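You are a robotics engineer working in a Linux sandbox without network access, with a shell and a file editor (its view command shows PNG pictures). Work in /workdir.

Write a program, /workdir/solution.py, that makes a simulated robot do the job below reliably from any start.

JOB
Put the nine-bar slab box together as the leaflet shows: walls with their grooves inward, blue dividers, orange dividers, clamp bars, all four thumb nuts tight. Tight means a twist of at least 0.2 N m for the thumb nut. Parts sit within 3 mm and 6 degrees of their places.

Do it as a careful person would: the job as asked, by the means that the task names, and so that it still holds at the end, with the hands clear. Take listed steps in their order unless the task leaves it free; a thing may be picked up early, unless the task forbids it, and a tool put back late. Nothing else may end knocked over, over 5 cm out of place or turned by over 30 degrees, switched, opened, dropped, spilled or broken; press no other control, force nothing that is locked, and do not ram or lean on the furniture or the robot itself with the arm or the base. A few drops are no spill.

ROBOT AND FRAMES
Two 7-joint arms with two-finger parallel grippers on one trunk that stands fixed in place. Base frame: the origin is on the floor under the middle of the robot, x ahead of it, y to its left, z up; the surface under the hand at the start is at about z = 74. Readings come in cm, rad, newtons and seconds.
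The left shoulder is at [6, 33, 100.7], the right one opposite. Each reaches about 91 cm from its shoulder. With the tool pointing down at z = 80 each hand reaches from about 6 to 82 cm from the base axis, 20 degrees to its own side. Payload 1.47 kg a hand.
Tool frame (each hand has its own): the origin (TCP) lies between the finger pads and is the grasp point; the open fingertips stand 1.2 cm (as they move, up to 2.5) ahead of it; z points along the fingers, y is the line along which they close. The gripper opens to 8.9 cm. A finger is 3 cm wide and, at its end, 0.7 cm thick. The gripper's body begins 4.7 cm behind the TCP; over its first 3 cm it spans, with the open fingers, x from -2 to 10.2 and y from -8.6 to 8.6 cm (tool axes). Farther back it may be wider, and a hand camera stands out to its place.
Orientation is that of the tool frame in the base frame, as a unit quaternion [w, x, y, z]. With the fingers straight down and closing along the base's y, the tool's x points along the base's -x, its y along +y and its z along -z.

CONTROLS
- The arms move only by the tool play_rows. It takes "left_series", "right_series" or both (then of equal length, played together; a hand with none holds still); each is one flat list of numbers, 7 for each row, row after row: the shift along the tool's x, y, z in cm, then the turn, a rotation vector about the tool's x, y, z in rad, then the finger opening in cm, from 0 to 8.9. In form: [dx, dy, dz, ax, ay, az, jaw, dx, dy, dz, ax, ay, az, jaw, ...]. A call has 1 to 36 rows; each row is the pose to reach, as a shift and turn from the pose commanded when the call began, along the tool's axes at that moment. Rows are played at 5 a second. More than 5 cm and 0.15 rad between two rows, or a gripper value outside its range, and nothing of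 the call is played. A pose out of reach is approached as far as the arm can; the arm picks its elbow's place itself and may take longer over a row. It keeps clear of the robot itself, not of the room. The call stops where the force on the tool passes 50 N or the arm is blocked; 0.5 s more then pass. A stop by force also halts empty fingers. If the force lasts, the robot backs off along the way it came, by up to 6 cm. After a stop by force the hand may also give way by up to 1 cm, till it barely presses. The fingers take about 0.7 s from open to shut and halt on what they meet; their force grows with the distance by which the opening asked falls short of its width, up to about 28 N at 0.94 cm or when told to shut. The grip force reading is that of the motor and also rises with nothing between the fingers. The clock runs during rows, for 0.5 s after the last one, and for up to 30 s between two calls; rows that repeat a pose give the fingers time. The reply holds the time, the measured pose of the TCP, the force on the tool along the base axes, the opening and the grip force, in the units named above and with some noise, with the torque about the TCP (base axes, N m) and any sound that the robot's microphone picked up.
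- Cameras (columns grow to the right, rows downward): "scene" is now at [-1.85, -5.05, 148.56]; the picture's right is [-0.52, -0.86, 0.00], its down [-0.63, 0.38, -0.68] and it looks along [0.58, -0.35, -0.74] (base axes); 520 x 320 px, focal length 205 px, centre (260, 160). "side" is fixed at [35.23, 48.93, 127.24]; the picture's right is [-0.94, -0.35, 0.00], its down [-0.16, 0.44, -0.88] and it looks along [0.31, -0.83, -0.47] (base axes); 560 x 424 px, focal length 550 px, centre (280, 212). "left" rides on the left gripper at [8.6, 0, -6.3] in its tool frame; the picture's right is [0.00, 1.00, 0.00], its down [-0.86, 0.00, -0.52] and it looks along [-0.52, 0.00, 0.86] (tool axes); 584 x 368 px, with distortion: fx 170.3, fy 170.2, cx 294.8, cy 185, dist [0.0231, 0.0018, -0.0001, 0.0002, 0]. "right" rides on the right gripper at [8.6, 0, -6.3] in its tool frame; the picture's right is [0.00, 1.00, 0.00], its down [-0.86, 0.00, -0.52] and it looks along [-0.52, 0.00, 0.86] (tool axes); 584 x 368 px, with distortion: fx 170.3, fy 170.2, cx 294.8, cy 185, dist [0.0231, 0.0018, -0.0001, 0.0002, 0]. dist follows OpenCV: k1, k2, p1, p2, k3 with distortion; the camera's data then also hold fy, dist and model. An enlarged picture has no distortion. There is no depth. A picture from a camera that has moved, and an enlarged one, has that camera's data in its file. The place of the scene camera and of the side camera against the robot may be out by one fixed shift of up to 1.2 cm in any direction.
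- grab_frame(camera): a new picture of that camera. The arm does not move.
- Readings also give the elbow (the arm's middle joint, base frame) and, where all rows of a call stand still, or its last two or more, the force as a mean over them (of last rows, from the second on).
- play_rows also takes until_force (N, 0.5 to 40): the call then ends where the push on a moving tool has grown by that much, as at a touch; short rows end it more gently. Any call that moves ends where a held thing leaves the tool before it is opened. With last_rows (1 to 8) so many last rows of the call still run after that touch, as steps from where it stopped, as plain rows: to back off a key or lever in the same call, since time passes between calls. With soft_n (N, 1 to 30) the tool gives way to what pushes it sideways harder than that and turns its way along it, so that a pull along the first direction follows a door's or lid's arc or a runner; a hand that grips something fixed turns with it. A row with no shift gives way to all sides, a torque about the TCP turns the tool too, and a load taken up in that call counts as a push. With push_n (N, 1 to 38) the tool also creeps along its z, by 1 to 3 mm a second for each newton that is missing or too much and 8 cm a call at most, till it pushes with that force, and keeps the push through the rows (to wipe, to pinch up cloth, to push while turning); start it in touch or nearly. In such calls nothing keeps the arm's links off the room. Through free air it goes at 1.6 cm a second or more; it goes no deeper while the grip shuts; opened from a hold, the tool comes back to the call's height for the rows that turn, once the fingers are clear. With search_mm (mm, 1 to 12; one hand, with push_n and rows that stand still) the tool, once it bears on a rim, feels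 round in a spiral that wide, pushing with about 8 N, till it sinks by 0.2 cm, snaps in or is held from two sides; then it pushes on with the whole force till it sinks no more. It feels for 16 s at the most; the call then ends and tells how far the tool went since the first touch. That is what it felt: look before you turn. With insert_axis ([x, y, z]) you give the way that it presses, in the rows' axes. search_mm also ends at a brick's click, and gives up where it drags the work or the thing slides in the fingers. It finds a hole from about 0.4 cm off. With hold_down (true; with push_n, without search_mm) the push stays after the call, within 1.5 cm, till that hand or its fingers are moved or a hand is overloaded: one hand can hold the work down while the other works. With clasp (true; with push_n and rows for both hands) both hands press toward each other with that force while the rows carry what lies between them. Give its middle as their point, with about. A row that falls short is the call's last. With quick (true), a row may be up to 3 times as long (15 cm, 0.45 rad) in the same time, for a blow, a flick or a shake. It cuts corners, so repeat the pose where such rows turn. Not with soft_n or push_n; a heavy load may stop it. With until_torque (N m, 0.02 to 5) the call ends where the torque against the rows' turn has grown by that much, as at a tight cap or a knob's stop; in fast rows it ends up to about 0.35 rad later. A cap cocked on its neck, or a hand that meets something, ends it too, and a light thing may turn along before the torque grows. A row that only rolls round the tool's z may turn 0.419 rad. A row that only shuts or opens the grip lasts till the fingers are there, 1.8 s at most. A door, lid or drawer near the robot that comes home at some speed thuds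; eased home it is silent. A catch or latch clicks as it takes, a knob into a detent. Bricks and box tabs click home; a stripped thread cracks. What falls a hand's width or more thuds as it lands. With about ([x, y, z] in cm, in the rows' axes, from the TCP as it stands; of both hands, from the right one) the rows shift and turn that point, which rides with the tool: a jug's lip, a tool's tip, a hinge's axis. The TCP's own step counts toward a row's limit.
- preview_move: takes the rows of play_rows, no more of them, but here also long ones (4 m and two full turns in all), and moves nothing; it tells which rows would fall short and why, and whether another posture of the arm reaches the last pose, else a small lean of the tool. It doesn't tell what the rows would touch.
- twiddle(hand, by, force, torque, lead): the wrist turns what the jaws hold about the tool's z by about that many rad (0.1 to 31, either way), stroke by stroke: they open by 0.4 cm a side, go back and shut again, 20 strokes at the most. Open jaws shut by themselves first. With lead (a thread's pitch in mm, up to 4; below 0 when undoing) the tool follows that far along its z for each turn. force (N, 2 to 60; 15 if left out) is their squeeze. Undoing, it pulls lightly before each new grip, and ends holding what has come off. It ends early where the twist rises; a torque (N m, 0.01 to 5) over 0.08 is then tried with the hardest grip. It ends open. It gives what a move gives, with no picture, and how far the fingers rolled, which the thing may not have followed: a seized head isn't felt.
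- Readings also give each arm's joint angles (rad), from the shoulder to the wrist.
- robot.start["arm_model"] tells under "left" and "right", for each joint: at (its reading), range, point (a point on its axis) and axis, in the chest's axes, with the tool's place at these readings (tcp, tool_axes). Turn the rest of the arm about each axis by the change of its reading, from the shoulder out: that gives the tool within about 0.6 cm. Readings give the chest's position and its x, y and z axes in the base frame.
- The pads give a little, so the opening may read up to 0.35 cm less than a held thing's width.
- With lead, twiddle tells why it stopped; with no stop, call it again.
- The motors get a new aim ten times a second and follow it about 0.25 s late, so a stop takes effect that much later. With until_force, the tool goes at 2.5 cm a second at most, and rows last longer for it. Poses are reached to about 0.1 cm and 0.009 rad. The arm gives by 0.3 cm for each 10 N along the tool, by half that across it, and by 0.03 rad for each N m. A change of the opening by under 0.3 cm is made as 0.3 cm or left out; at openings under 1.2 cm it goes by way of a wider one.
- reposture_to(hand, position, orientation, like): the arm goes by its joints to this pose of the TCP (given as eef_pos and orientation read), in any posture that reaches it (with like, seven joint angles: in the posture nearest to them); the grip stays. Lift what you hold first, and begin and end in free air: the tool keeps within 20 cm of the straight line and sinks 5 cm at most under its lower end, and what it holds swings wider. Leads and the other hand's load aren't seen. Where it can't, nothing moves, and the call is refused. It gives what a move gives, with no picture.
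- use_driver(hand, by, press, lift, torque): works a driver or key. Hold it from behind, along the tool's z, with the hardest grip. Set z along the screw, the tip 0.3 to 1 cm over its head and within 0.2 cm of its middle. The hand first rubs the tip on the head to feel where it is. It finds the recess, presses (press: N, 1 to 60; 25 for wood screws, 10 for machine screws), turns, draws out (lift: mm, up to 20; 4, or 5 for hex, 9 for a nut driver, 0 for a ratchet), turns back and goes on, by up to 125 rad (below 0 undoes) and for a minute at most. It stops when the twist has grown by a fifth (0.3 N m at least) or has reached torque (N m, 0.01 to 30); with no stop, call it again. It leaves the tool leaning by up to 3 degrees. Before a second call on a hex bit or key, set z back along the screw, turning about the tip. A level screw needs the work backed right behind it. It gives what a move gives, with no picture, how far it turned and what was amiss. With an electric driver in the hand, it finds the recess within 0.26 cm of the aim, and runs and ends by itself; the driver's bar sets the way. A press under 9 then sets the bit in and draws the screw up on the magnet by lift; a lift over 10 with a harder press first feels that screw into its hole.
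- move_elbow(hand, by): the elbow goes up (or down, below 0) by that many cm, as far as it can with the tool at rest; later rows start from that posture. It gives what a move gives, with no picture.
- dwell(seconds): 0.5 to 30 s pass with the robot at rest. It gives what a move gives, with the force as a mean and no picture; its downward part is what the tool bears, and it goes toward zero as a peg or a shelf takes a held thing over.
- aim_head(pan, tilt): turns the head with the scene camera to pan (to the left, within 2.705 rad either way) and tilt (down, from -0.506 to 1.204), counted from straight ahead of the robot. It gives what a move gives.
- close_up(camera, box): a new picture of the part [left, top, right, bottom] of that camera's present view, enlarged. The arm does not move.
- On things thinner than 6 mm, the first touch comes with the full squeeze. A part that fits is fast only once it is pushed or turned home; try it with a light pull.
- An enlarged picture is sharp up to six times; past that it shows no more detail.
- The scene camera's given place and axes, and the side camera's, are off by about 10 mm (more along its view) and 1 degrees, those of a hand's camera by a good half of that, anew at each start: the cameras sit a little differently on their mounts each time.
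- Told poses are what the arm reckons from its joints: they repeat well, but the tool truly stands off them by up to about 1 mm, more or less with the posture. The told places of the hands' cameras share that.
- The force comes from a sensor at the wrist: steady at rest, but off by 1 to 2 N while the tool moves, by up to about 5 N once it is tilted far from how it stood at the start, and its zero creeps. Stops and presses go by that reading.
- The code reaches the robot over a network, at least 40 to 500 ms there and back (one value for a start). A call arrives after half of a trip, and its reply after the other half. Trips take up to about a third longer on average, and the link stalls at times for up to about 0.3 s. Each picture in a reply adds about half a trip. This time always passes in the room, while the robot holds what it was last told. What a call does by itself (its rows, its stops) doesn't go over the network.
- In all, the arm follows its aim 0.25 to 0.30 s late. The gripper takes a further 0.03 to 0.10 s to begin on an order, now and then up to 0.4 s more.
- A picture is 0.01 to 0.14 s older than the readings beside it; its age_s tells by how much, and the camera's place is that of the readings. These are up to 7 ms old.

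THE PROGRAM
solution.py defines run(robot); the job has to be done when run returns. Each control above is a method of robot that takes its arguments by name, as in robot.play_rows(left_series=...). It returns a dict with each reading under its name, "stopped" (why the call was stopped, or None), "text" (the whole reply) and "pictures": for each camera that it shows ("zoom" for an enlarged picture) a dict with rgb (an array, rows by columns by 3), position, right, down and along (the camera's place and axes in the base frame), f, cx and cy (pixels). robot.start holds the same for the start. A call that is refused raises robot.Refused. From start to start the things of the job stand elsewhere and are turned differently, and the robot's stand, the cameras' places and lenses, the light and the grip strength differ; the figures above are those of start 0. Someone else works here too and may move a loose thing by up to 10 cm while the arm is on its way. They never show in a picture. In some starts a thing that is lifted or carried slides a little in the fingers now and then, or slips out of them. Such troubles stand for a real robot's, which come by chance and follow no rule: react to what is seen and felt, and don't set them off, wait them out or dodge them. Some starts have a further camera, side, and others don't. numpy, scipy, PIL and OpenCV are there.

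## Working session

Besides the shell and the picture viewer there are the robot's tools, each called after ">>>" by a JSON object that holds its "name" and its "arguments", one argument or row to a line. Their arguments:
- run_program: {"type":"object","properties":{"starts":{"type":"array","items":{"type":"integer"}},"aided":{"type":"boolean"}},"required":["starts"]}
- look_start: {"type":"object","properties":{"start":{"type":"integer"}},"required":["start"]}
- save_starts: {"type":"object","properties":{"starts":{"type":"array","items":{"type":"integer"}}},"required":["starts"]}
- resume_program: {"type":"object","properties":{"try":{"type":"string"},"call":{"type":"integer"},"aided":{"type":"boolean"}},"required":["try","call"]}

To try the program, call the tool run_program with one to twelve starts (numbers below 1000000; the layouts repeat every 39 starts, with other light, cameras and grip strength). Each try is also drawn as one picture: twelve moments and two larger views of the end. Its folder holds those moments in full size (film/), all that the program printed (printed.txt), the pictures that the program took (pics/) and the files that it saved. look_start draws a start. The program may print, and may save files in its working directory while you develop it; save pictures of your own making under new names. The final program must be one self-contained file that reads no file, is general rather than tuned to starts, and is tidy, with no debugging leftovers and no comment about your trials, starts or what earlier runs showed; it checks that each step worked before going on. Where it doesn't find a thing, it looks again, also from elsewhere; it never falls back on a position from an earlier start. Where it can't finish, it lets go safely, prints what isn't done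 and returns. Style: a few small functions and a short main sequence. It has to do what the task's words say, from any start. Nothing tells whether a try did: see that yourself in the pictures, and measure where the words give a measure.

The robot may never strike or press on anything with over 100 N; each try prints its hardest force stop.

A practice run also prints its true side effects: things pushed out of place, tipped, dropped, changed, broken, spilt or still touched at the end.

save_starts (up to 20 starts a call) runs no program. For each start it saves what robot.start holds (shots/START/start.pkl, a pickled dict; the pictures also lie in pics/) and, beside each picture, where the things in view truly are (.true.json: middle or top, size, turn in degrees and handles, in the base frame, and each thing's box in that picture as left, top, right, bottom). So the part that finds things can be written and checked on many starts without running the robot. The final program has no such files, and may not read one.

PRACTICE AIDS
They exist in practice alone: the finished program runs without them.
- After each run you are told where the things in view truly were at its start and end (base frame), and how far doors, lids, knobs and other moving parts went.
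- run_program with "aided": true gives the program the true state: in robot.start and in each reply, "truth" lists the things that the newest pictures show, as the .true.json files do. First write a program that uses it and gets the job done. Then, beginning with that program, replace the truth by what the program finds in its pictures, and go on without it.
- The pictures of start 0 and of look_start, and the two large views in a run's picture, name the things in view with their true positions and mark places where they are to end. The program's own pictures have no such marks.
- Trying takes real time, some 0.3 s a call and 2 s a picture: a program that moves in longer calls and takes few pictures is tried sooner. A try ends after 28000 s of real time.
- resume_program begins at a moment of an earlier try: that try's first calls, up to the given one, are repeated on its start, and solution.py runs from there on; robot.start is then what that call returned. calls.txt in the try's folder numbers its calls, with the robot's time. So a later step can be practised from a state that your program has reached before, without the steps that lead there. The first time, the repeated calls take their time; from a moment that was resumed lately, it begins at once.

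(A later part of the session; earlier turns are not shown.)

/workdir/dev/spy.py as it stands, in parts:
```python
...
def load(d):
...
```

```bash
cd /workdir/dev; python3 - <<'E'
import spy,numpy as np,glob
for d in sorted(glob.glob('/workdir/runs/02[78]_*')+glob.glob('/workdir/runs/03[34]_*')):
    d=d.split('/')[-1]; L=spy.load(d)
    for n,(name,kw,r) in enumerate(L):
        if name=='reposture_to' and kw['hand']=='left' and kw['position'][1]<15 and kw['position'][2]>90.5:
            q=r.get('left_joint angles'); 
            if q is None or abs(q[6])>2.2 or abs(np.subtract(q,kw['like'])).max()>.2 or abs(q[4]-1.7)>.3: print(d,n,np.array(kw['position']),np.array(kw['like']),q)
print(np.array(L[0][2].get('arm_model',spy.load('028_start64')[0][2]['arm_model'])['left']['axis']))
E
W=150 ./lg 033_start65 703 722 | sed -E 's/ T=\[[^]]*\]//'
```

```text
027_start59 373 [45.93  8.9  99.77] [ 0.06 -0.03  0.    2.37  1.39  1.32 -0.73] [0.112, -0.035, -0.047, 2.368, 1.384, 1.312, -0.73]
028_start64 489 [46.    7.61 93.8 ] [ 0.02  0.3   0.    2.36  1.59  1.56 -2.65] [0.01, 0.304, 0.007, 2.356, 1.587, 1.566, -2.655]
028_start64 494 [45.98  0.61 93.82] [0.21 0.32 0.   2.33 1.75 1.47 0.49] None
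034_start64 17 [46.01  7.65 93.77] [ 0.02  0.3   0.    2.36  1.59  1.56 -2.66] [0.01, 0.3, 0.007, 2.358, 1.588, 1.564, -2.663]
[[ 0.    0.   -1.  ]
 [-0.98  0.19  0.  ]
 [ 0.08  0.41 -0.91]
 [-0.53  0.79  0.31]
 [-0.82 -0.57  0.06]
 [-0.57  0.82  0.  ]
 [ 0.    0.    1.  ]]
 #fit long wall n=1 v=2 q=0.74 at [57.49 -43.23 75.92 -165.25] moved [0.01 0.04 -0.12 0.21 0.11 -0.7] true [57.5, -43.2, 76.0] -165.0 50 err [-0.01 -0
 #fit long wall n=1 v=2 q=0.60 at [57.27 -43.25 75.93 -165.31] moved [0.22 -0.01 0.14 0.18 0.14 -1.15] true [57.5, -43.2, 76.0] -165.0 50 err [-0.23 -
#grasp long wall@[57.5 -43.2 75.9 -165.2] [52.31 -47.4 78.13 8.1 -5.72 -129.18]
578 repos p=[55.88,-60.69,89.5] a=8.2,5.8,50.7 F=[-0.2,0.6,0.9] g=1.4
579 play_ p=[55.9,-60.67,89.5] a=8.3,5.7,50.7 F=[-0.3,0.6,0.8] g=2.6
580 play_ p=[54.16,-54.42,84.17] a=8.2,5.8,50.7 F=[-0.5,0.7,0.6] g=2.6
581 play_ p=[52.31,-47.36,78.22] a=8.3,5.8,50.7 F=[-0.5,-0.3,2.0] g=2.6
 #lower -> 0.09 [52.31 -47.4 78.13 8.1 -5.72 -129.18]
582 play_ p=[52.3,-47.34,78.1] a=8.3,5.7,50.7 F=[-0.8,1.4,1.1] g=1.2
583 play_ p=[52.27,-47.51,93.5] a=8.2,5.5,50.6 F=[-0.1,0.5,-0.3] g=1.2
#turn_upright long wall@[57.5 -43.2 75.9 -165.2]
584 repos p=[46.01,-10.06,96.0] a=89.9,-8.7,0.2 F=[0.1,0.3,-0.8] g=1.2
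585 play_ p=[43.99,39.63,106.01] a=-0.1,-0.1,-0.1 F=[-1.0,1.2,0.1] g=5.99
586 repos p=[46.38,10.84,86.65] a=-89.6,-75.3,-179.5 F=[0.9,5.2,20.9] g=5.99
587 play_ p=[46.43,10.6,86.51] a=-90.4,-76.7,179.4 F=[-1.1,0.6,1.2] g=5.99 stopped in row 1 (left hand): the force on the tool chan
588 play_ p=[46.47,10.65,86.52] a=-90.3,-76.3,179.3 F=[-1.0,0.6,1.5] g=0.0
589 play_ p=[46.47,10.65,86.52] a=-90.3,-76.3,179.3 F=[-1.0,0.5,1.3] g=4.0
590 play_ p=[46.28,15.44,86.82] a=-89.4,-73.4,-178.6 F=[-0.4,-22.6,40.7] g=4.0
591 repos p=[43.98,39.59,105.99] a=-0.0,-0.2,-0.1 F=[-1.2,1.2,0.3] g=4.0
#turn_upright raised Lost [46. -5.29 90.92 -90.11 -17.27 -0.24]
```

```bash
cd /workdir; wc -l dev/sol.py; sed -n 1,330p dev/sol.py
```

```text
984 dev/sol.py
"""Puts the nine-bar slab box together. Lengths are in cm; poses are 4 x 4 matrices in the base frame."""
from contextlib import suppress
from itertools import combinations, islice, product

import cv2
import numpy as np
from numpy.linalg import inv, norm
from scipy.ndimage import center_of_mass, maximum_filter
from scipy.optimize import least_squares
from scipy.spatial.transform import Rotation

TABLE = 74.0
CRUISE = TABLE + 15.5
CELL = 0.2
PLAY = 1.4
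TIP = 2.4
SEEN = 0.38
SURVEY = [(46, -14, -1), (61, -10, -1), (64, -50, -1), (48, -48, -1), (48, -48, 1), (64, -50, 1), (61, -10, 1), (46, -14, 1)]
NUDGES = [(0, 0, 0, 0)] + [size * sign * np.array(way) for size in (0.18, 0.36)
                           for way in ((0, 1, 0, 0), (1, 0, 0, 0), (0, 0, 0, 0.1)) for sign in (1, -1)]
QUARTER = np.pi / 2
CORNERS = [(1, -1), (1, 1), (-1, -1), (-1, 1)]


class Stuck(Exception):
    """A step could not be done."""


class Lost(Exception):
    """A part is gone from its spot or from the fingers; carries the pose where it last was."""


# ---------------------------------------------------------------- geometry

def frame(x=0, y=0, z=0, yaw=0, pitch=0, roll=0):
    pose = np.eye(4)
    pose[:3, :3] = Rotation.from_euler("ZYX", [yaw, pitch, roll]).as_matrix()
    pose[:3, 3] = x, y, z
    return pose


def from_axes(axes, origin):
    return np.vstack([np.transpose([*axes, origin]), [0, 0, 0, 1]])


def coords(pose):
    return np.r_[pose[:3, 3], np.arctan2([pose[1, 0], -pose[2, 0], pose[2, 1]], [pose[0, 0], norm(pose[:2, 0]), pose[2, 2]])]


def downward(x=0, y=0, z=0, yaw=0, lean=0):
    """A tool pose with the fingers down, the camera on the side `yaw`, leaning out toward that side."""
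    return frame(x, y, z, yaw, -lean, np.pi)


def at_height(pose, z):
    return frame(z=z - pose[2, 3]) @ pose


def above(tool, height):
    """The tool pose that much higher, reached in the plane of the fingers."""
    up = np.eye(3)[2] - tool[2, 1] * tool[:3, 1]
    return frame(*height * up / up[2]) @ tool


def apply(pose, points):
    return np.asarray(points) @ pose[:3, :3].T + pose[:3, 3]


def wrap(angle):
    return (angle + np.pi) % (2 * np.pi) - np.pi


def level_grid(x0, x1, y0, y1, z, step):
    return np.stack(np.broadcast_arrays(np.arange(x0, x1, step)[:, None], np.arange(y0, y1, step), z), -1)


def as_blocks(rows):
    """Rows (x0, x1, y0, y1, z0, z1) as an array of lower and upper bounds."""
    return np.sort(np.reshape([row[:6] for row in rows], (-1, 3, 2)))


def hidden(eye, points, pose, blocks):
    """Which points the blocks at that pose hide from the eye."""
    eye, points = apply(inv(pose), eye), apply(inv(pose), points)
    reach = (blocks - eye[:, None]) / (points - eye + 1e-9)[:, None, :, None]
    enter, leave = reach.min(3).max(2), reach.max(3).min(2)
    return ((enter < leave) & (enter < 0.985) & (leave > 0)).any(1)


def distances(points, blocks):
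    return norm(points[:, None] - points[:, None].clip(blocks[..., 0], blocks[..., 1]), axis=2)


def clearance(points, pose, blocks):
    """Each point's distance from the blocks at that pose."""
    return distances(apply(inv(pose), points), blocks).min(1)


def gripper_blocks(gap):
    half = gap / 2 + 0.03
    return as_blocks([(x0, x1, side * y0, side * y1, z0, z1) for side in (1, -1) for x0, x1, y0, y1, z0, z1 in (
        (-1.1, 1.1, half, half + 0.8, -2, 2.6 - 0.016 * gap ** 2), (-1.6, 1.6, half, half + 1.7, -2.2, 0.5),
        (-1.6, 1.9, half / 2 + 0.3, half + 2.8, -4.7, -2.2), (-4, 3.9, 0, 6.5, -12, -4.7))])


def hand_room(obstacles, tool, gap):
    """How far the hand keeps from the obstacles; below zero if it would be in the table."""
    blocks = np.vstack([gripper_blocks(gap), as_blocks([(3.9, 10.2, -3, 3, -10, -4.7)])])
    lowest = (blocks * tool[2, :3, None]).min(2).sum(1).min() + tool[2, 3]
    return clearance(obstacles, tool, blocks).min() if lowest > TABLE - 0.35 else -0.2


# ---------------------------------------------------------------- the parts

def block_edges(block):
    """The twelve edges of a block, each as a row of points."""
    (x0, x1), (y0, y1), (z0, z1) = as_blocks([block])[0]
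    bottom, top = ([(x0 + dx, y0 + dy, z), (x1 - dx, y0 + dy, z), (x1 - dx, y1 - dy, z), (x0 + dx, y1 - dy, z)]
                   for dx, dy, z in ((0, 0, z0), (*block[6:], z1)))
    ends = [(ring[k - 1], ring[k]) for ring in (bottom, top) for k in range(4)] + [(p, (*p[:2], z1 - 0.4)) for p in bottom]
    return [np.linspace(a, b, int(2 * norm(np.subtract(a, b))) + 3) for a, b in ends]


class Kind:
    """A part's shape about its middle, its tint against the table, and how far the fingertips go down its sides.

    A block is (x0, x1, y0, y1, z0, z1, chamfer in x, chamfer in y); a circle on the top and bottom is (x, radius)."""

    def __init__(self, name, blocks, tint=None, bite=0.0, circles=(), symmetry=2):
        self.name, self.blocks, self.tint, self.bite = name, as_blocks(blocks), tint, bite
        self.half, self.round = self.blocks[..., 1].max(0), symmetry > 2
        self.turns = [frame(yaw=2 * np.pi * k / symmetry) for k in range(symmetry)]
        lines = [line for block in blocks for line in block_edges(block) if not self.round]
        for (x, radius), z in product(circles, self.blocks[0, 2]):
            turn = np.linspace(0, 2 * np.pi, int(9 + 20 * radius))
            lines.append(radius * np.c_[np.cos(turn), np.sin(turn), 0 * turn] + [x, 0, z])
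        strokes = np.concatenate([np.stack([line[:-1], line[1:]], 1) for line in lines])
        self.strokes = strokes[(distances(strokes.mean(1), self.blocks) < 0.12).sum(1) == 1]


class Thing:
    def __init__(self, kind, pose):
        self.kind, self.pose, self.drags = kind, pose, 0

    @property
    def points(self):
        return apply(self.pose, self.kind.strokes.mean(1))

    @property
    def askew(self):
        return self.pose[2, 2] < 1 - 1e-9

    def width(self, tool):
        return 2 * self.kind.half[1 + (abs(tool[:, 1] @ self.pose[:, 2]) > 0.7)]

    def holds(self):
        """Poses for the fingertips on each side that faces up, each with a cost that is least for the middle of the top."""
        kind, half = self.kind, self.kind.half
        turns, offsets = (np.arange(24) / 12, [0]) if kind.round else ((0, 1), np.arange(-6, 7, 1.5))
        for side, turn, offset, bite in product(range(4), turns, offsets, {kind.bite, min(kind.bite, 1.4)}):
            facing = self.pose @ frame(offset, roll=side * QUARTER)
            if facing[2, 2] > 0.55:
                tips = facing @ downward(z=-half[1] if side % 2 else half[2] - bite, yaw=turn * np.pi)
                yield tips, 2 * bool(side or offset) + 0.15 * abs(offset) + 2 * (kind.bite - bite) - facing[2, 2]


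def wall(name, half, groove):
    panels = ((0.48 - half, -groove - 0.2), (0.2 - groove, groove - 0.2), (groove + 0.2, half - 0.48))
    blocks = [(-half, half, 0, 0.6, -2.5, 2.5, 0, 0.1)] + [(*span, -0.6, 0, -2.5, 2.5, 0.19, 0) for span in panels]
    return Kind(name, blocks, (0, 0.5, 0.5), 2.7, symmetry=1)


def divider(name, half, slot, side, tint):
    """A divider with two slots in its upper (side 1) or lower (side -1) half."""
    tongues = ((-half, -slot - 0.2), (0.2 - slot, slot - 0.2), (slot + 0.2, half))
    blocks = [(-half, half, -0.15, 0.15, 0, -2.45 * side, 0, 0.06)] + [(*span, -0.15, 0.15, 0, 2.45 * side, 0.1, 0.06) for span in tongues]
    return Kind(name, blocks[::-side], tint, 2.7)


BASE = Kind("base", [(-11.7, 11.7, -9.6, 9.6, -0.6, 0.6, 0, 0)]
            + [(9.3 * i, 11.5 * i, 7.2 * j, 9.4 * j, 0.6, 5.6, 0, 0) for i, j in CORNERS], (-2, 0, 1.5))
LONG, SHORT = wall("long wall", 9.75, 3.15), wall("short wall", 7.65, 2.45)
BLUE = divider("blue divider", 9.8, 3.15, 1, (-0.5, 0, 0.5))
ORANGE = divider("orange divider", 7.7, 2.45, -1, (0.6, 0, -0.4))
BAR = Kind("clamp bar", [(-11.7, 11.7, -1.1, 1.1, -0.5, 0.5, 0, 0)], (-0.5, -0.5, 0), 0.75, [(10.6, 0.4), (-10.6, 0.4)])
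NUT = Kind("thumb nut", [(-1.3, 1.3, -1.3, 1.3, -0.6, 0.6, 0, 0)], (0.64, 0.34, -0.98), 0.95, [(0, 1.25), (0, 0.33)], 24)
RACK = Kind("rack", [(4.35 * side, 5.95 * side, -10.1, 4.9, 0, 2.2, 0, 0) for side in (1, -1)]
            + [(-4.35, 4.35, y, y + 1, 0, 0.6, 0, 0) for y in (-10.1, 3.9)])

RACKED = {BLUE: 0, ORANGE: 3.5, SHORT: -4, LONG: -8.3}
LEAFLET = [(LONG, frame(0, 7.8, 3.1)), (LONG, frame(0, -7.8, 3.1, np.pi)),
           *[(SHORT, frame(9.9 * side, 0, 3.1, -QUARTER * side)) for side in (1, -1)],
           *[(BLUE, frame(0, 2.45 * side, 3.05)) for side in (1, -1)],
           *[(ORANGE, frame(3.15 * side, 0, 3.05, QUARTER)) for side in (1, -1)],
           *[(BAR, frame(0, 8.5 * side, 6.1)) for side in (-1, 1)],
           *[(NUT, frame(10.6 * i, 8.5 * j, 7.2)) for i, j in CORNERS]]


# ---------------------------------------------------------------- seeing

class View:
    """A hand camera's picture, with the tool pose it was taken from and the (pose, blocks) that stood before the lens."""

    def __init__(self, picture, tool, mount, screens):
        self.image = np.float32(picture["rgb"])
        self.focal = picture["f"], picture.get("fy", picture["f"])
        self.centre = picture["cx"] - 0.5, picture["cy"] - 0.5
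        self.dist = picture.get("dist", [0] * 4)[:4]
        self.tool, self.mount, self.screens = tool, mount, screens

    @property
    def pose(self):
        return self.tool @ self.mount

    def project(self, points):
        local = apply(inv(self.pose), points)
        flat = local[..., :2] / np.maximum(local[..., 2:], 0.1)
        k1, k2, p1, p2 = self.dist
        r2 = (flat ** 2).sum(-1, keepdims=True)
        return (flat * (1 + r2 * (k1 + r2 * k2) + 2 * flat @ [[p2], [p1]]) + r2 * [p2, p1]) * self.focal + self.centre

    def sees(self, points, things=()):
        pixels = self.project(points)
        seen = np.all((pixels > 3) & (pixels < np.array(self.image.shape[1::-1]) - 4), -1)
        for pose, blocks in self.screens + [(thing.pose, thing.kind.blocks) for thing in things]:
            seen[seen] = ~hidden(self.pose[:3, 3], points[seen], pose, blocks)
        return seen

    def sample(self, pixels):
        return cv2.remap(self.image, np.float32(pixels), None, cv2.INTER_CUBIC, borderMode=cv2.BORDER_REPLICATE)

    def plan(self, grid, things=()):
        """The picture laid flat on a level grid of points, and where that is valid."""
        coarse = grid[::4, ::4]
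        rays = coarse - self.pose[:3, 3]
        valid = self.sees(coarse, things) & (norm(rays[..., :2], axis=2) < -1.5 * rays[..., 2])
        return self.sample(self.project(grid)).clip(0), cv2.resize(np.float32(valid), grid.shape[1::-1]) > 0.99


def grain_matches(views, search):
    """Pairs of (tool pose, camera ray) that show the same patch of the table's grain."""
    step, half = 0.15, 16
    grid, edge = level_grid(22, 86, -80, 20, TABLE, step), half + search
    plans = []
    for view in views:
        image, valid = view.plan(grid)
        grey = np.log(image.mean(2) + 20)
        grain = np.tanh(8 * (cv2.GaussianBlur(grey, None, 1) - cv2.GaussianBlur(grey, None, 4)))
        plans.append((view, grain * valid, cv2.erode(np.uint8(valid), np.ones((2 * half, 2 * half)))))
    for (one, grain1, valid1), (two, grain2, valid2) in combinations(plans, 2):
        for i, j in 24 * np.argwhere((valid1 & valid2)[edge:-edge:24, edge:-edge:24]) + edge:
            score = cv2.matchTemplate(grain2[i - edge:i + edge, j - edge:j + edge],
                                      grain1[i - half:i + half, j - half:j + half], cv2.TM_CCOEFF_NORMED)
            if score.max() > 0.6:
                offset = step * (np.array(center_of_mass((score / score.max() - 0.75).clip(0))) - search)
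                yield ((one.tool, two.tool),
                       (apply(inv(one.pose), grid[i, j]), apply(inv(two.pose), grid[i, j] + [*offset, 0])))


def calibrate(views):
    """Finds how the camera really sits on the hand, by making the table's grain agree between the views."""
    def misfit(error):
        poses = tools @ mount @ frame(*error)
        ways = np.einsum("...ij,...j", poses[..., :3, :3], rays)
        spots = poses[..., :2, 3] + ways[..., :2] * ((TABLE - poses[..., 2, 3]) / ways[..., 2])[..., None]
        return (spots[:, 0] - spots[:, 1]).ravel()

    mount = views[0].mount
    for search in (30, 8, 3):
        matches = list(grain_matches(views, search))
        if len(matches) < 50:
            raise Stuck("the table's grain can't be made out")
        tools, rays = map(np.array, zip(*matches))
        mount[:] = mount @ frame(*least_squares(misfit, np.zeros(6), loss="cauchy", f_scale=0.02 * search, x_scale="jac").x)


def edge_support(view, strokes, anchor, slack):
    """A function that tells, for small steps of the anchor, how well each stroke lies on an edge of the picture."""
    ends, middle = view.project(strokes), strokes.mean(1)
    along = ends[:, 1] - ends[:, 0]
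    normal = along[:, ::-1] * [1, -1] / norm(along, axis=1)[:, None]
    moved = [view.project(apply(anchor @ frame(*nudge) @ inv(anchor), middle)) for nudge in 1e-4 * np.eye(6)]
    slope = 3e4 * ((moved - view.project(middle)) * normal).sum(2).T  # in thirds of a pixel
    width = int(min(2.5 * norm(slope * slack, axis=1).max(), 200)) + 12
    across = ends[:, :1] + np.arange(-width - 3, width + 4)[:, None] / 3 * normal[:, None]
    profile = np.mean([view.sample(across + part * along[:, None]) for part in (0.2, 0.4, 0.6, 0.8)], 0)
    rise = norm(profile[:, 6:] - profile[:, :-6], axis=2)
    contrast = (rise == maximum_filter(rise, (1, 7))) * rise / (0.12 * norm(profile[:, 3:-3], axis=2) + 7)
    support = np.log1p(5 * cv2.GaussianBlur(contrast ** 2, (19, 1), 2))
    return lambda steps: np.take_along_axis(support, np.int32(slope @ steps.T + width + 0.5).clip(0, 2 * width), 1)


def fit(views, things, slack, others=()):
    """Moves the things, as one body, onto their edges in the views; tells what share of the edges was found.

    The slack is how far each coordinate of the first thing may be off."""
    slack, total, dice = np.add(slack, 1e-9), np.zeros(6), np.random.default_rng(0)
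    for spreads in ((1, 1, 0.7, 0.5, 0.3, 0.2), (0.2, 0.1, 0.05, 0.02)):
        anchor, step = things[0].pose, np.zeros(6)
        strokes = np.concatenate([apply(thing.pose, thing.kind.strokes) for thing in things])
        seen = [(view, strokes[view.sees(strokes.mean(1), {*things, *others})]) for view in views]
        supports = [edge_support(view, part, anchor, slack * spreads[0]) for view, part in seen if len(part) > 5]
        if not supports:
            return 0.0
        for spread in spreads:
            steps = np.vstack([step, step + spread * slack * dice.normal(size=(1200, 6))])
            support = np.concatenate([each(steps) for each in supports])
            best = np.argmax(support.sum(0) - norm((total + steps) / slack, axis=1) ** 2)
            step = steps[best]
        total += step
        shift(things, anchor @ frame(*step))
    return 1 - np.exp(-support[:, best]).mean()


def shift(things, pose):
    """Gives the first thing this pose, and takes the others along."""
    change = pose @ inv(things[0].pose)
    for thing in things:
        thing.pose = change @ thing.pose


def mosaic(views, z, things=()):
    """A level grid of points, and its median colour in the views that see past the things, as a log ratio to the table's."""
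    grid = level_grid(22, 98, -86, 22, z, CELL)
    plans = [np.ma.array(np.log(image + 15), mask=np.dstack([~valid] * 3)) for image, valid in (view.plan(grid, things) for view in views)]
    image = np.ma.median(np.ma.stack(plans), 0)
    return grid, np.float32((image - np.ma.median(image, (0, 1))).filled(0))


def candidates(views, kind, z, others):
```

```bash
cd /workdir; sed -n 330,660p dev/sol.py
```

```text
def candidates(views, kind, z, others):
    """The poses at that height where the mosaic looks most like the kind's top, each with its score."""
    top = kind.blocks[0, 2, 1]
    grid, image = mosaic(views, z + top, others if kind.round else ())
    feature = image @ np.float32(kind.tint)
    if kind is NUT:
        off_hue = np.arctan2(image @ np.float32(np.cross(kind.tint, np.ones(3) / np.sqrt(3))), feature)
        feature *= np.exp(-(off_hue / 0.3) ** 2)
    size = CELL * int((norm(kind.half[:2]) + 2) / CELL)
    around, yaws = level_grid(-size, size + 0.01, -size, size + 0.01, 0, CELL), np.arange(1 if kind.round else 60) * np.pi / 60
    scores = []
    for yaw in yaws:
        local = abs(apply(frame(yaw=-yaw), around))
        outside = norm(local, axis=2) - kind.half[0] if kind.round else (local - kind.half)[..., :2].max(2)
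        inner, mean, square = (cv2.filter2D(feature ** power, -1, mask / mask.sum())
                               for power, mask in ((1, outside < 0.1), (1, outside < 1.3), (2, outside < 1.3)))
        share = (outside < 0.1).sum() / (outside < 1.3).sum()
        scores.append((inner - mean) * np.sqrt(share / (1 - share) / (square - mean ** 2 + 0.01)))
    best = np.max(scores, 0)
    peaks = np.argwhere((best == maximum_filter(best, 13)) & (best > (0.48 if kind is NUT else 0)))
    return [(best[cell], frame(*grid[cell][:2], z, yaws[np.argmax([score[cell] for score in scores])]))
            for cell in sorted(map(tuple, peaks), key=lambda cell: -best[cell])[:5]]


def tumbled(views, features, kind, near, side):
    """Poses around `near`, with that side more or less up, at which it stands out in the views' features; each with its score."""
    def likeness(trials):
        points = pairs @ Rotation.from_euler("ZYX", trials[:, 3:]).inv().as_matrix() + trials[:, None, :3]
        steps = (cv2.remap(feature, np.float32(view.project(points)), None, cv2.INTER_NEAREST, borderValue=np.nan)
                 for view, feature in zip(views, features))
        return np.mean([np.nan_to_num(np.tanh(4 * (step[:, ::2] - step[:, 1::2]))).mean(1) for step in steps], 0)

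    face = kind.half[[0, 1 + side, 0]]
    rim = [((x, y, 0), (0, y, 0)) for x in np.linspace(-0.9, 0.9, 6) for y in (1, -1)] + [((x, y / 2, 0), (x, 0, 0)) for x, y in CORNERS]
    dice, spread = np.random.default_rng(0), np.array([5, 5, 2.5, 0.35, 0.15, 0.2 + side])
    trials = [*near[:2, 3], TABLE + 4, coords(near)[3], 0, 0] + spread * dice.normal(size=(24000, 6))
    for scale in 0.75 ** np.arange(12):
        margin = 0.4 + 0.7 * scale
        pairs = np.array([face * point + np.multiply(way, out) for point, way in rim for out in (-min(margin, face[1]), margin)])
        scores = likeness(trials).reshape(20, -1)
        best = trials.reshape(20, -1, 6)[range(20), scores.argmax(1)]
        trials = (best[:, None] + scale * dice.normal(size=(20, 80, 6)) * np.linspace(0, 0.5 * spread, 80)).reshape(-1, 6)
    scores = scores.max(1)
    return [(score, frame(*place) @ frame(z=-kind.half[2 - side], roll=side * QUARTER))
            for score, place in zip(scores, best) if score == scores[norm(best - place, axis=1) < 0.5].max()]


def find(views, group, known):
    """Puts the group where the views show it best, apart from the other known things; tells whether they show it."""
    first, others = group[0], [thing for thing in known if thing not in group]
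    trials = [(0.18, first.pose)]
    for likeness, pose in candidates(views, first.kind, first.pose[2, 3], others):
        if all(clearance(pose[None, :3, 3], other.pose, other.kind.blocks) > 0.3 for other in others):
            for flip in (0, np.pi):
                shift(group, pose @ frame(yaw=flip))
                trials.append((likeness * fit(views, group, (0.5, 0.5, 0, 0.03, 0, 0), others), first.pose))
    _, pose = max(trials, key=lambda trial: trial[0])
    shift(group, pose)
    return pose is not trials[0][1]


def find_fallen(views, thing, near, known):
    """Puts the thing where the views show it best, in any attitude; tells whether they show it."""
    def verdict(likeness, pose):
        trial = Thing(kind, pose)
        share = fit(views, [trial], (0.5, 0.3, 0.3, 0.03, 0.03, 0.2), others) + 0.02 * pose[2, 2]
        edges = sum(view.sees(trial.points, [trial]).sum() for view in views)
        core = (trial.points + trial.pose[:3, 3]) / 2 + (0, 0, 0.3)
        buried = sum(np.mean(clearance(core, other.pose, other.kind.blocks) == 0) for other in others)
        LOG.append((likeness, share, edges, buried, trial.pose))
        return (likeness + 0.1) * (share - 0.3 - buried) * np.sqrt(edges), share, trial.pose

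    kind, others = thing.kind, [other for other in known if other is not thing]
    features = [cv2.blur(np.log(view.image + 15) @ np.float32(kind.tint), (3, 3)) for view in views]
    for (view, feature), other in product(zip(views, features), others):
        if other.kind.tint == kind.tint:
            cv2.fillConvexPoly(feature, cv2.convexHull(np.int32(view.project(other.points).clip(-2000, 2000))), np.nan)
    guesses = [(likeness, pose @ frame(roll=roll)) for side in (0, 1)
               for likeness, pose in tumbled(views, features, kind, near, side) for roll in (0, np.pi)
               if kind in RACKED or np.cos(roll) * pose[2, 2] > 0]
    _, share, pose = max((verdict(*guess) for guess in guesses + [(0.3, thing.pose)]), key=lambda result: result[0])
    as_before = not thing.askew and pose[2, 2] > 0.997 and abs(pose[2, 3] - thing.pose[2, 3]) < 0.35
    thing.pose = frame(*pose[:2, 3], thing.pose[2, 3], coords(pose)[3]) if as_before else pose
    return share > SEEN

LOG=[]
# ---------------------------------------------------------------- moving

WRIST = frame(z=-24.7)


class Arm:
    """One arm; `aim` is its commanded tool pose."""

    def __init__(self, robot, hand):
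        start = robot.start
        self.robot, self.hand, self.reply = robot, hand, start
        self.model = start["arm_model"][hand]
        self.chest = from_axes(start["chest axes"], start["chest position"])
        self.shoulder = apply(self.chest, self.model["point"][1])
        self.home = downward(44, 1.2 * self.shoulder[1], TABLE + 32)
        self.aim, self.jaw, self.held = self.pose, 8.9, None
        camera = start["pictures"][hand]
        self.mount = inv(self.pose) @ from_axes([camera[key] for key in ("right", "down", "along")], camera["position"])

    def reading(self, name):
        return np.array(self.reply[f"{self.hand}_{name}"])

    @property
    def pose(self):
        turn = Rotation.from_quat(np.roll(self.reading("orientation"), -1))
        return from_axes(turn.as_matrix().T, self.reading("eef_pos"))

    @property
    def gap(self):
        return float(self.reading("finger_gap"))

    @property
    def holds_squarely(self):
        """Whether the held part hangs by the middle of its top, straight enough to be fitted."""
        return abs(self.held.pose[0, 3]) < 1 and -self.held.pose[2, 2] > np.cos(0.03 if self.held.kind is NUT else 0.33)

    def call(self, control, **arguments):
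        self.reply = getattr(self.robot, control)(**arguments)
        stopped = self.reply["stopped"] or ""
        if "measured" in stopped or "out of reach" in self.reply["text"]:
            self.aim = self.pose
        if self.held and (self.gap < 0.12 or "left the tool" in stopped):
            lost, self.held = self.held, None
            raise Lost(self.pose @ lost.pose)
        return stopped

    def forward(self, angles):
        """The tool pose and the joints' places at these joint angles."""
        pose, places = self.chest, []
        for point, axis, turn in zip(self.model["point"], self.model["axis"], angles - self.model["at"]):
            places.append(apply(pose, point))
            spin = cv2.Rodrigues(np.multiply(axis, turn / norm(axis)))[0]
            pose = pose @ from_axes(spin.T, point - spin @ point)
        return pose @ from_axes(self.model["tool_axes"], self.model["tcp"]), np.array(places)

    def posture(self, pose):
        """Joint angles for a tool pose, with the elbow up and swung toward the trunk, away from the furniture."""
        def misfit(angles):
            tool, places = self.forward(angles)
            elbow, wrist = places[[3, 5]] - self.shoulder
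            left = np.cross([0, 0, 1], wrist)
            swivel = np.arctan2(elbow @ left, elbow @ np.cross(wrist, left) / norm(wrist))
            return np.r_[((tool - pose)[:3] * [20, 20, 20, 1]).ravel(), 5 * (swivel - wanted)]

        bearing, radius = self.bearing(pose @ WRIST), self.radius(pose @ WRIST)
        stretched = np.interp(-coords(pose)[4], [0.2, 0.5], [0, 1]) * np.interp(radius, [42, 54], [0, 1])
        wanted, swing = ((self.hand == "right") * (1 - stretched) * np.interp(radius, [36, 48, 65], row)
                         for row in ([0.7, 0.42, 0.42], [2.1, 1.3, 0.65]))
        sense = np.sign(self.model["axis"][0][2]) ** np.arange(1, 8)
        guess = sense * [bearing + swing, 0.6, -swing, 1.8, wanted, 1, bearing - coords(pose)[3]]
        return wrap(least_squares(misfit, guess, bounds=guess + np.outer((-1, 1), (2, 9, 2, 9, 9, 9, 9)), max_nfev=30).x)

    def bearing(self, pose):
        return np.arctan2(*(pose[:3, 3] - self.shoulder)[1::-1])

    def radius(self, pose):
        return norm((pose[:3, 3] - self.shoulder)[:2])

    def twist(self, pose):
        """How far the wrist is rolled from its middle at that tool pose."""
        return abs(wrap(coords(pose)[3] - self.bearing(pose)))

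    def reaches(self, pose):
        axis = pose[:3, 2]
        wrists = [above(pose @ WRIST, height)[:3, 3] - self.shoulder for height in (0, CRUISE - pose[2, 3])]
        stretch = np.hypot(norm(np.cross(wrists, axis), axis=1) - 7.6, wrists @ axis).max()
        return stretch < 63.6 and norm(wrists[0][:2]) > 24

    def swing(self, goal):
        """Goes through free air by the joints."""
        if self.call("reposture_to", hand=self.hand, position=goal[:3, 3].tolist(), like=self.posture(goal).tolist(),
                     orientation=np.roll(Rotation.from_matrix(goal[:3, :3]).as_quat(), 1).tolist()):
            raise Stuck("the arm met something on its way")
        self.aim = goal

    def travel(self, goal, halvings=4):
        """Swings to the goal in stages short enough that a load neither dips nor strays."""
        halfway = self.forward((self.reading("joint angles") + self.posture(goal)) / 2)[0]
        middle = (coords(self.aim @ downward()) + coords(goal @ downward())) / 2
        straight = frame(*middle[:3], coords(halfway)[3], *middle[4:]) @ downward()
        stray = apply(halfway, [(10, 0, 4), (-10, 0, 4)]) - apply(straight, [(10, 0, 4), (-10, 0, 4)])
        low = middle[2] + stray[:, 2].min() < min(middle[2], CRUISE) - 0.8
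        if halvings and (low or norm(stray[:, :2], axis=1).max() > 5) and norm((goal - self.aim)[:3] * [10, 10, 10, 1]) > 8:
            self.travel(straight, halvings - 1)
            return self.travel(goal, halvings - 1)
        self.swing(goal)

    def rest(self):
        if self.aim is not self.home:
            self.travel(self.home)

    def move(self, goal, step=4.0, **limits):
        """Goes straight to a nearby pose; tells why it was stopped, if it was."""
        start, change = self.aim, inv(self.aim) @ goal
        row = np.r_[change[:3, 3], Rotation.from_matrix(change[:3, :3]).as_rotvec()]
        count = min(int(max(norm(row[:3]) / step, norm(row[3:]) / 0.14)) + 1, 36)
        self.aim = goal
        stopped = self.play(np.linspace(0, row, count + 1)[1:], **limits)
        if "line" in stopped:
            way = (goal - start)[:3, 3]
            self.aim = frame(*way * ((self.pose - goal)[:3, 3] @ way) / (way @ way + 1e-9)) @ goal
        return stopped

    def play(self, rows, **limits):
        series = [float(value) for row in rows for value in (*row, self.jaw)]
        return self.call("play_rows", **{f"{self.hand}_series": series}, **limits)

    def grip(self, jaw):
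        self.jaw, self.held = min(jaw, 8.9), None
        self.play([np.zeros(6)])

    def rise(self, z=CRUISE):
        if self.move(at_height(self.aim, max(self.aim[2, 3], z)), 2):
            raise Stuck("the hand can't be raised")

    def lower(self, goal, free=6):
        """Goes down to the goal, feeling its way from `free` cm over it; tells how far short it ended."""
        self.move(above(goal, free), 2)
        self.move(goal, 0.5, until_force=6)
        return self.pose[2, 3] - goal[2, 3]

    def push_at(self, pose):
        """Goes to a nearby pose; tells the upward force on the tool there."""
        self.move(pose, 2)
        return self.reading("ft_force")[2]

    def ease_in(self, goal, depth):
        """Lowers the held part into a seat that deep, shifting it where it catches at the mouth; tells whether it is home."""
        def over(height):
            return frame(z=height) @ level @ frame(*nudges[0]) @ inv(level) @ goal

        level, nudges = frame(*coords(goal)[:4]), list(NUDGES)
        unloaded = self.push_at(over(depth + 1.3))
        for height in np.arange(depth + 0.9, depth - 0.7, -0.25):
            while self.push_at(over(height)) > unloaded + 1.6:
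                self.move(over(height + 0.5))
                del nudges[0]
                if not nudges:
                    return False
                self.move(over(height + 0.5))
        return self.lower(over(-0.3), height + 0.3) < 1.5

    def grasp(self, thing, grip):
        """Comes down over the thing, to whatever it lies on if it is flat, and takes hold of it."""
        deeper = 0.9 * (thing.width(grip) > 4)
        self.travel(above(grip, max(CRUISE - grip[2, 3], 6)))
        self.grip(thing.width(grip) + PLAY)
        if self.lower(grip @ frame(z=deeper)) > deeper + 0.3:
            raise Lost(thing.pose)
        self.close_on(thing, grip)

    def close_on(self, thing, grip):
        self.grip(0)
        if self.gap < 0.12 or abs(self.gap - thing.width(grip)) > 0.4:
            raise Lost(thing.pose)
        x, _, z = apply(inv(self.pose), thing.pose[:3, 3])
        self.held = Thing(thing.kind, from_axes((inv(grip) @ thing.pose)[:3, :3].T, (x, 0, z)))

    def touch(self, spot, lean=0):
        """Presses the shut fingertips on that spot; tells how far over it they met something."""
        below = downward(*spot, coords(self.aim)[3], lean) @ frame(z=0.8 - TIP)
        self.travel(at_height(below, CRUISE))
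        self.grip(0)
        return self.lower(below) - 0.8

    def release(self):
        self.grip(self.gap + PLAY)
        self.rise()

    def withdraw(self):
        """Sets down whatever the hand still holds, and takes the hand clear of the table."""
        if self.held:
            self.held = None
            self.move(at_height(self.aim, TABLE + TIP), 0.5, until_force=4)
        self.release()
        self.rest()

    def screw(self, wrist, step=0.4, **limits):
        """Rolls the wrist toward that angle along a 1 mm thread; tells why it was stopped, if it was."""
        angle = np.clip(wrist - self.reading("joint angles")[6], -35 * step, 35 * step)
        row = np.array([0, 0, angle / (20 * np.pi), 0, 0, angle])
        self.aim = self.aim @ frame(z=row[2], yaw=angle)
        return self.play(np.linspace(0, row, int(abs(angle) / step) + 2)[1:], **limits)

    def look(self):
        self.call("dwell", seconds=0.5)
        screens = [(self.pose, gripper_blocks(self.gap))]
        if self.held:
            screens.append((self.pose @ self.held.pose, self.held.kind.blocks))
        return View(self.robot.grab_frame(camera=self.hand)["pictures"][self.hand], self.pose, self.mount, screens)

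    def look_at(self, thing, yaw, lean=0.15):
        """Pictures of the thing from its two sides, with the hand leaning out as far as its reach needs."""
        views, bearing = [], self.bearing(thing.pose)
        for side in (-5, 5):
            poses = (frame(*thing.pose[:2, 3], TABLE + 6, bearing, -more) @ downward(0, 0, 0, yaw - bearing, lean) @ frame(-3, side, -13)
                     for more in sorted(np.arange(-30, 40) * 0.03, key=abs))
            self.travel(next(filter(self.reaches, (at_height(pose, max(pose[2, 3], CRUISE)) for pose in poses)), self.aim))
            views.append(self.look())
        return views


# ---------------------------------------------------------------- the job

class Job:
    """What is known of the table, and the steps that work on it. `box` is the base with the parts already in it."""

    def __init__(self, robot):
        self.arm, self.helper = Arm(robot, "right"), Arm(robot, "left")
        self.box, self.loose, self.clutter = [Thing(BASE, frame(z=TABLE + 0.6))], [], np.zeros((0, 3))
        self.base, self.racks = self.box[0], []

    @property
    def things(self):
        return self.box + self.loose + self.racks

    def obstacles(self, apart_from):
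        return np.vstack([self.clutter, *[thing.points for thing in self.things if thing is not apart_from]])

    def get_ready(self):
        self.helper.rest()
        self.arm.move(downward(44, -24, TABLE + 30, -2.6))

    def survey(self, aside=0):
        views = []
```

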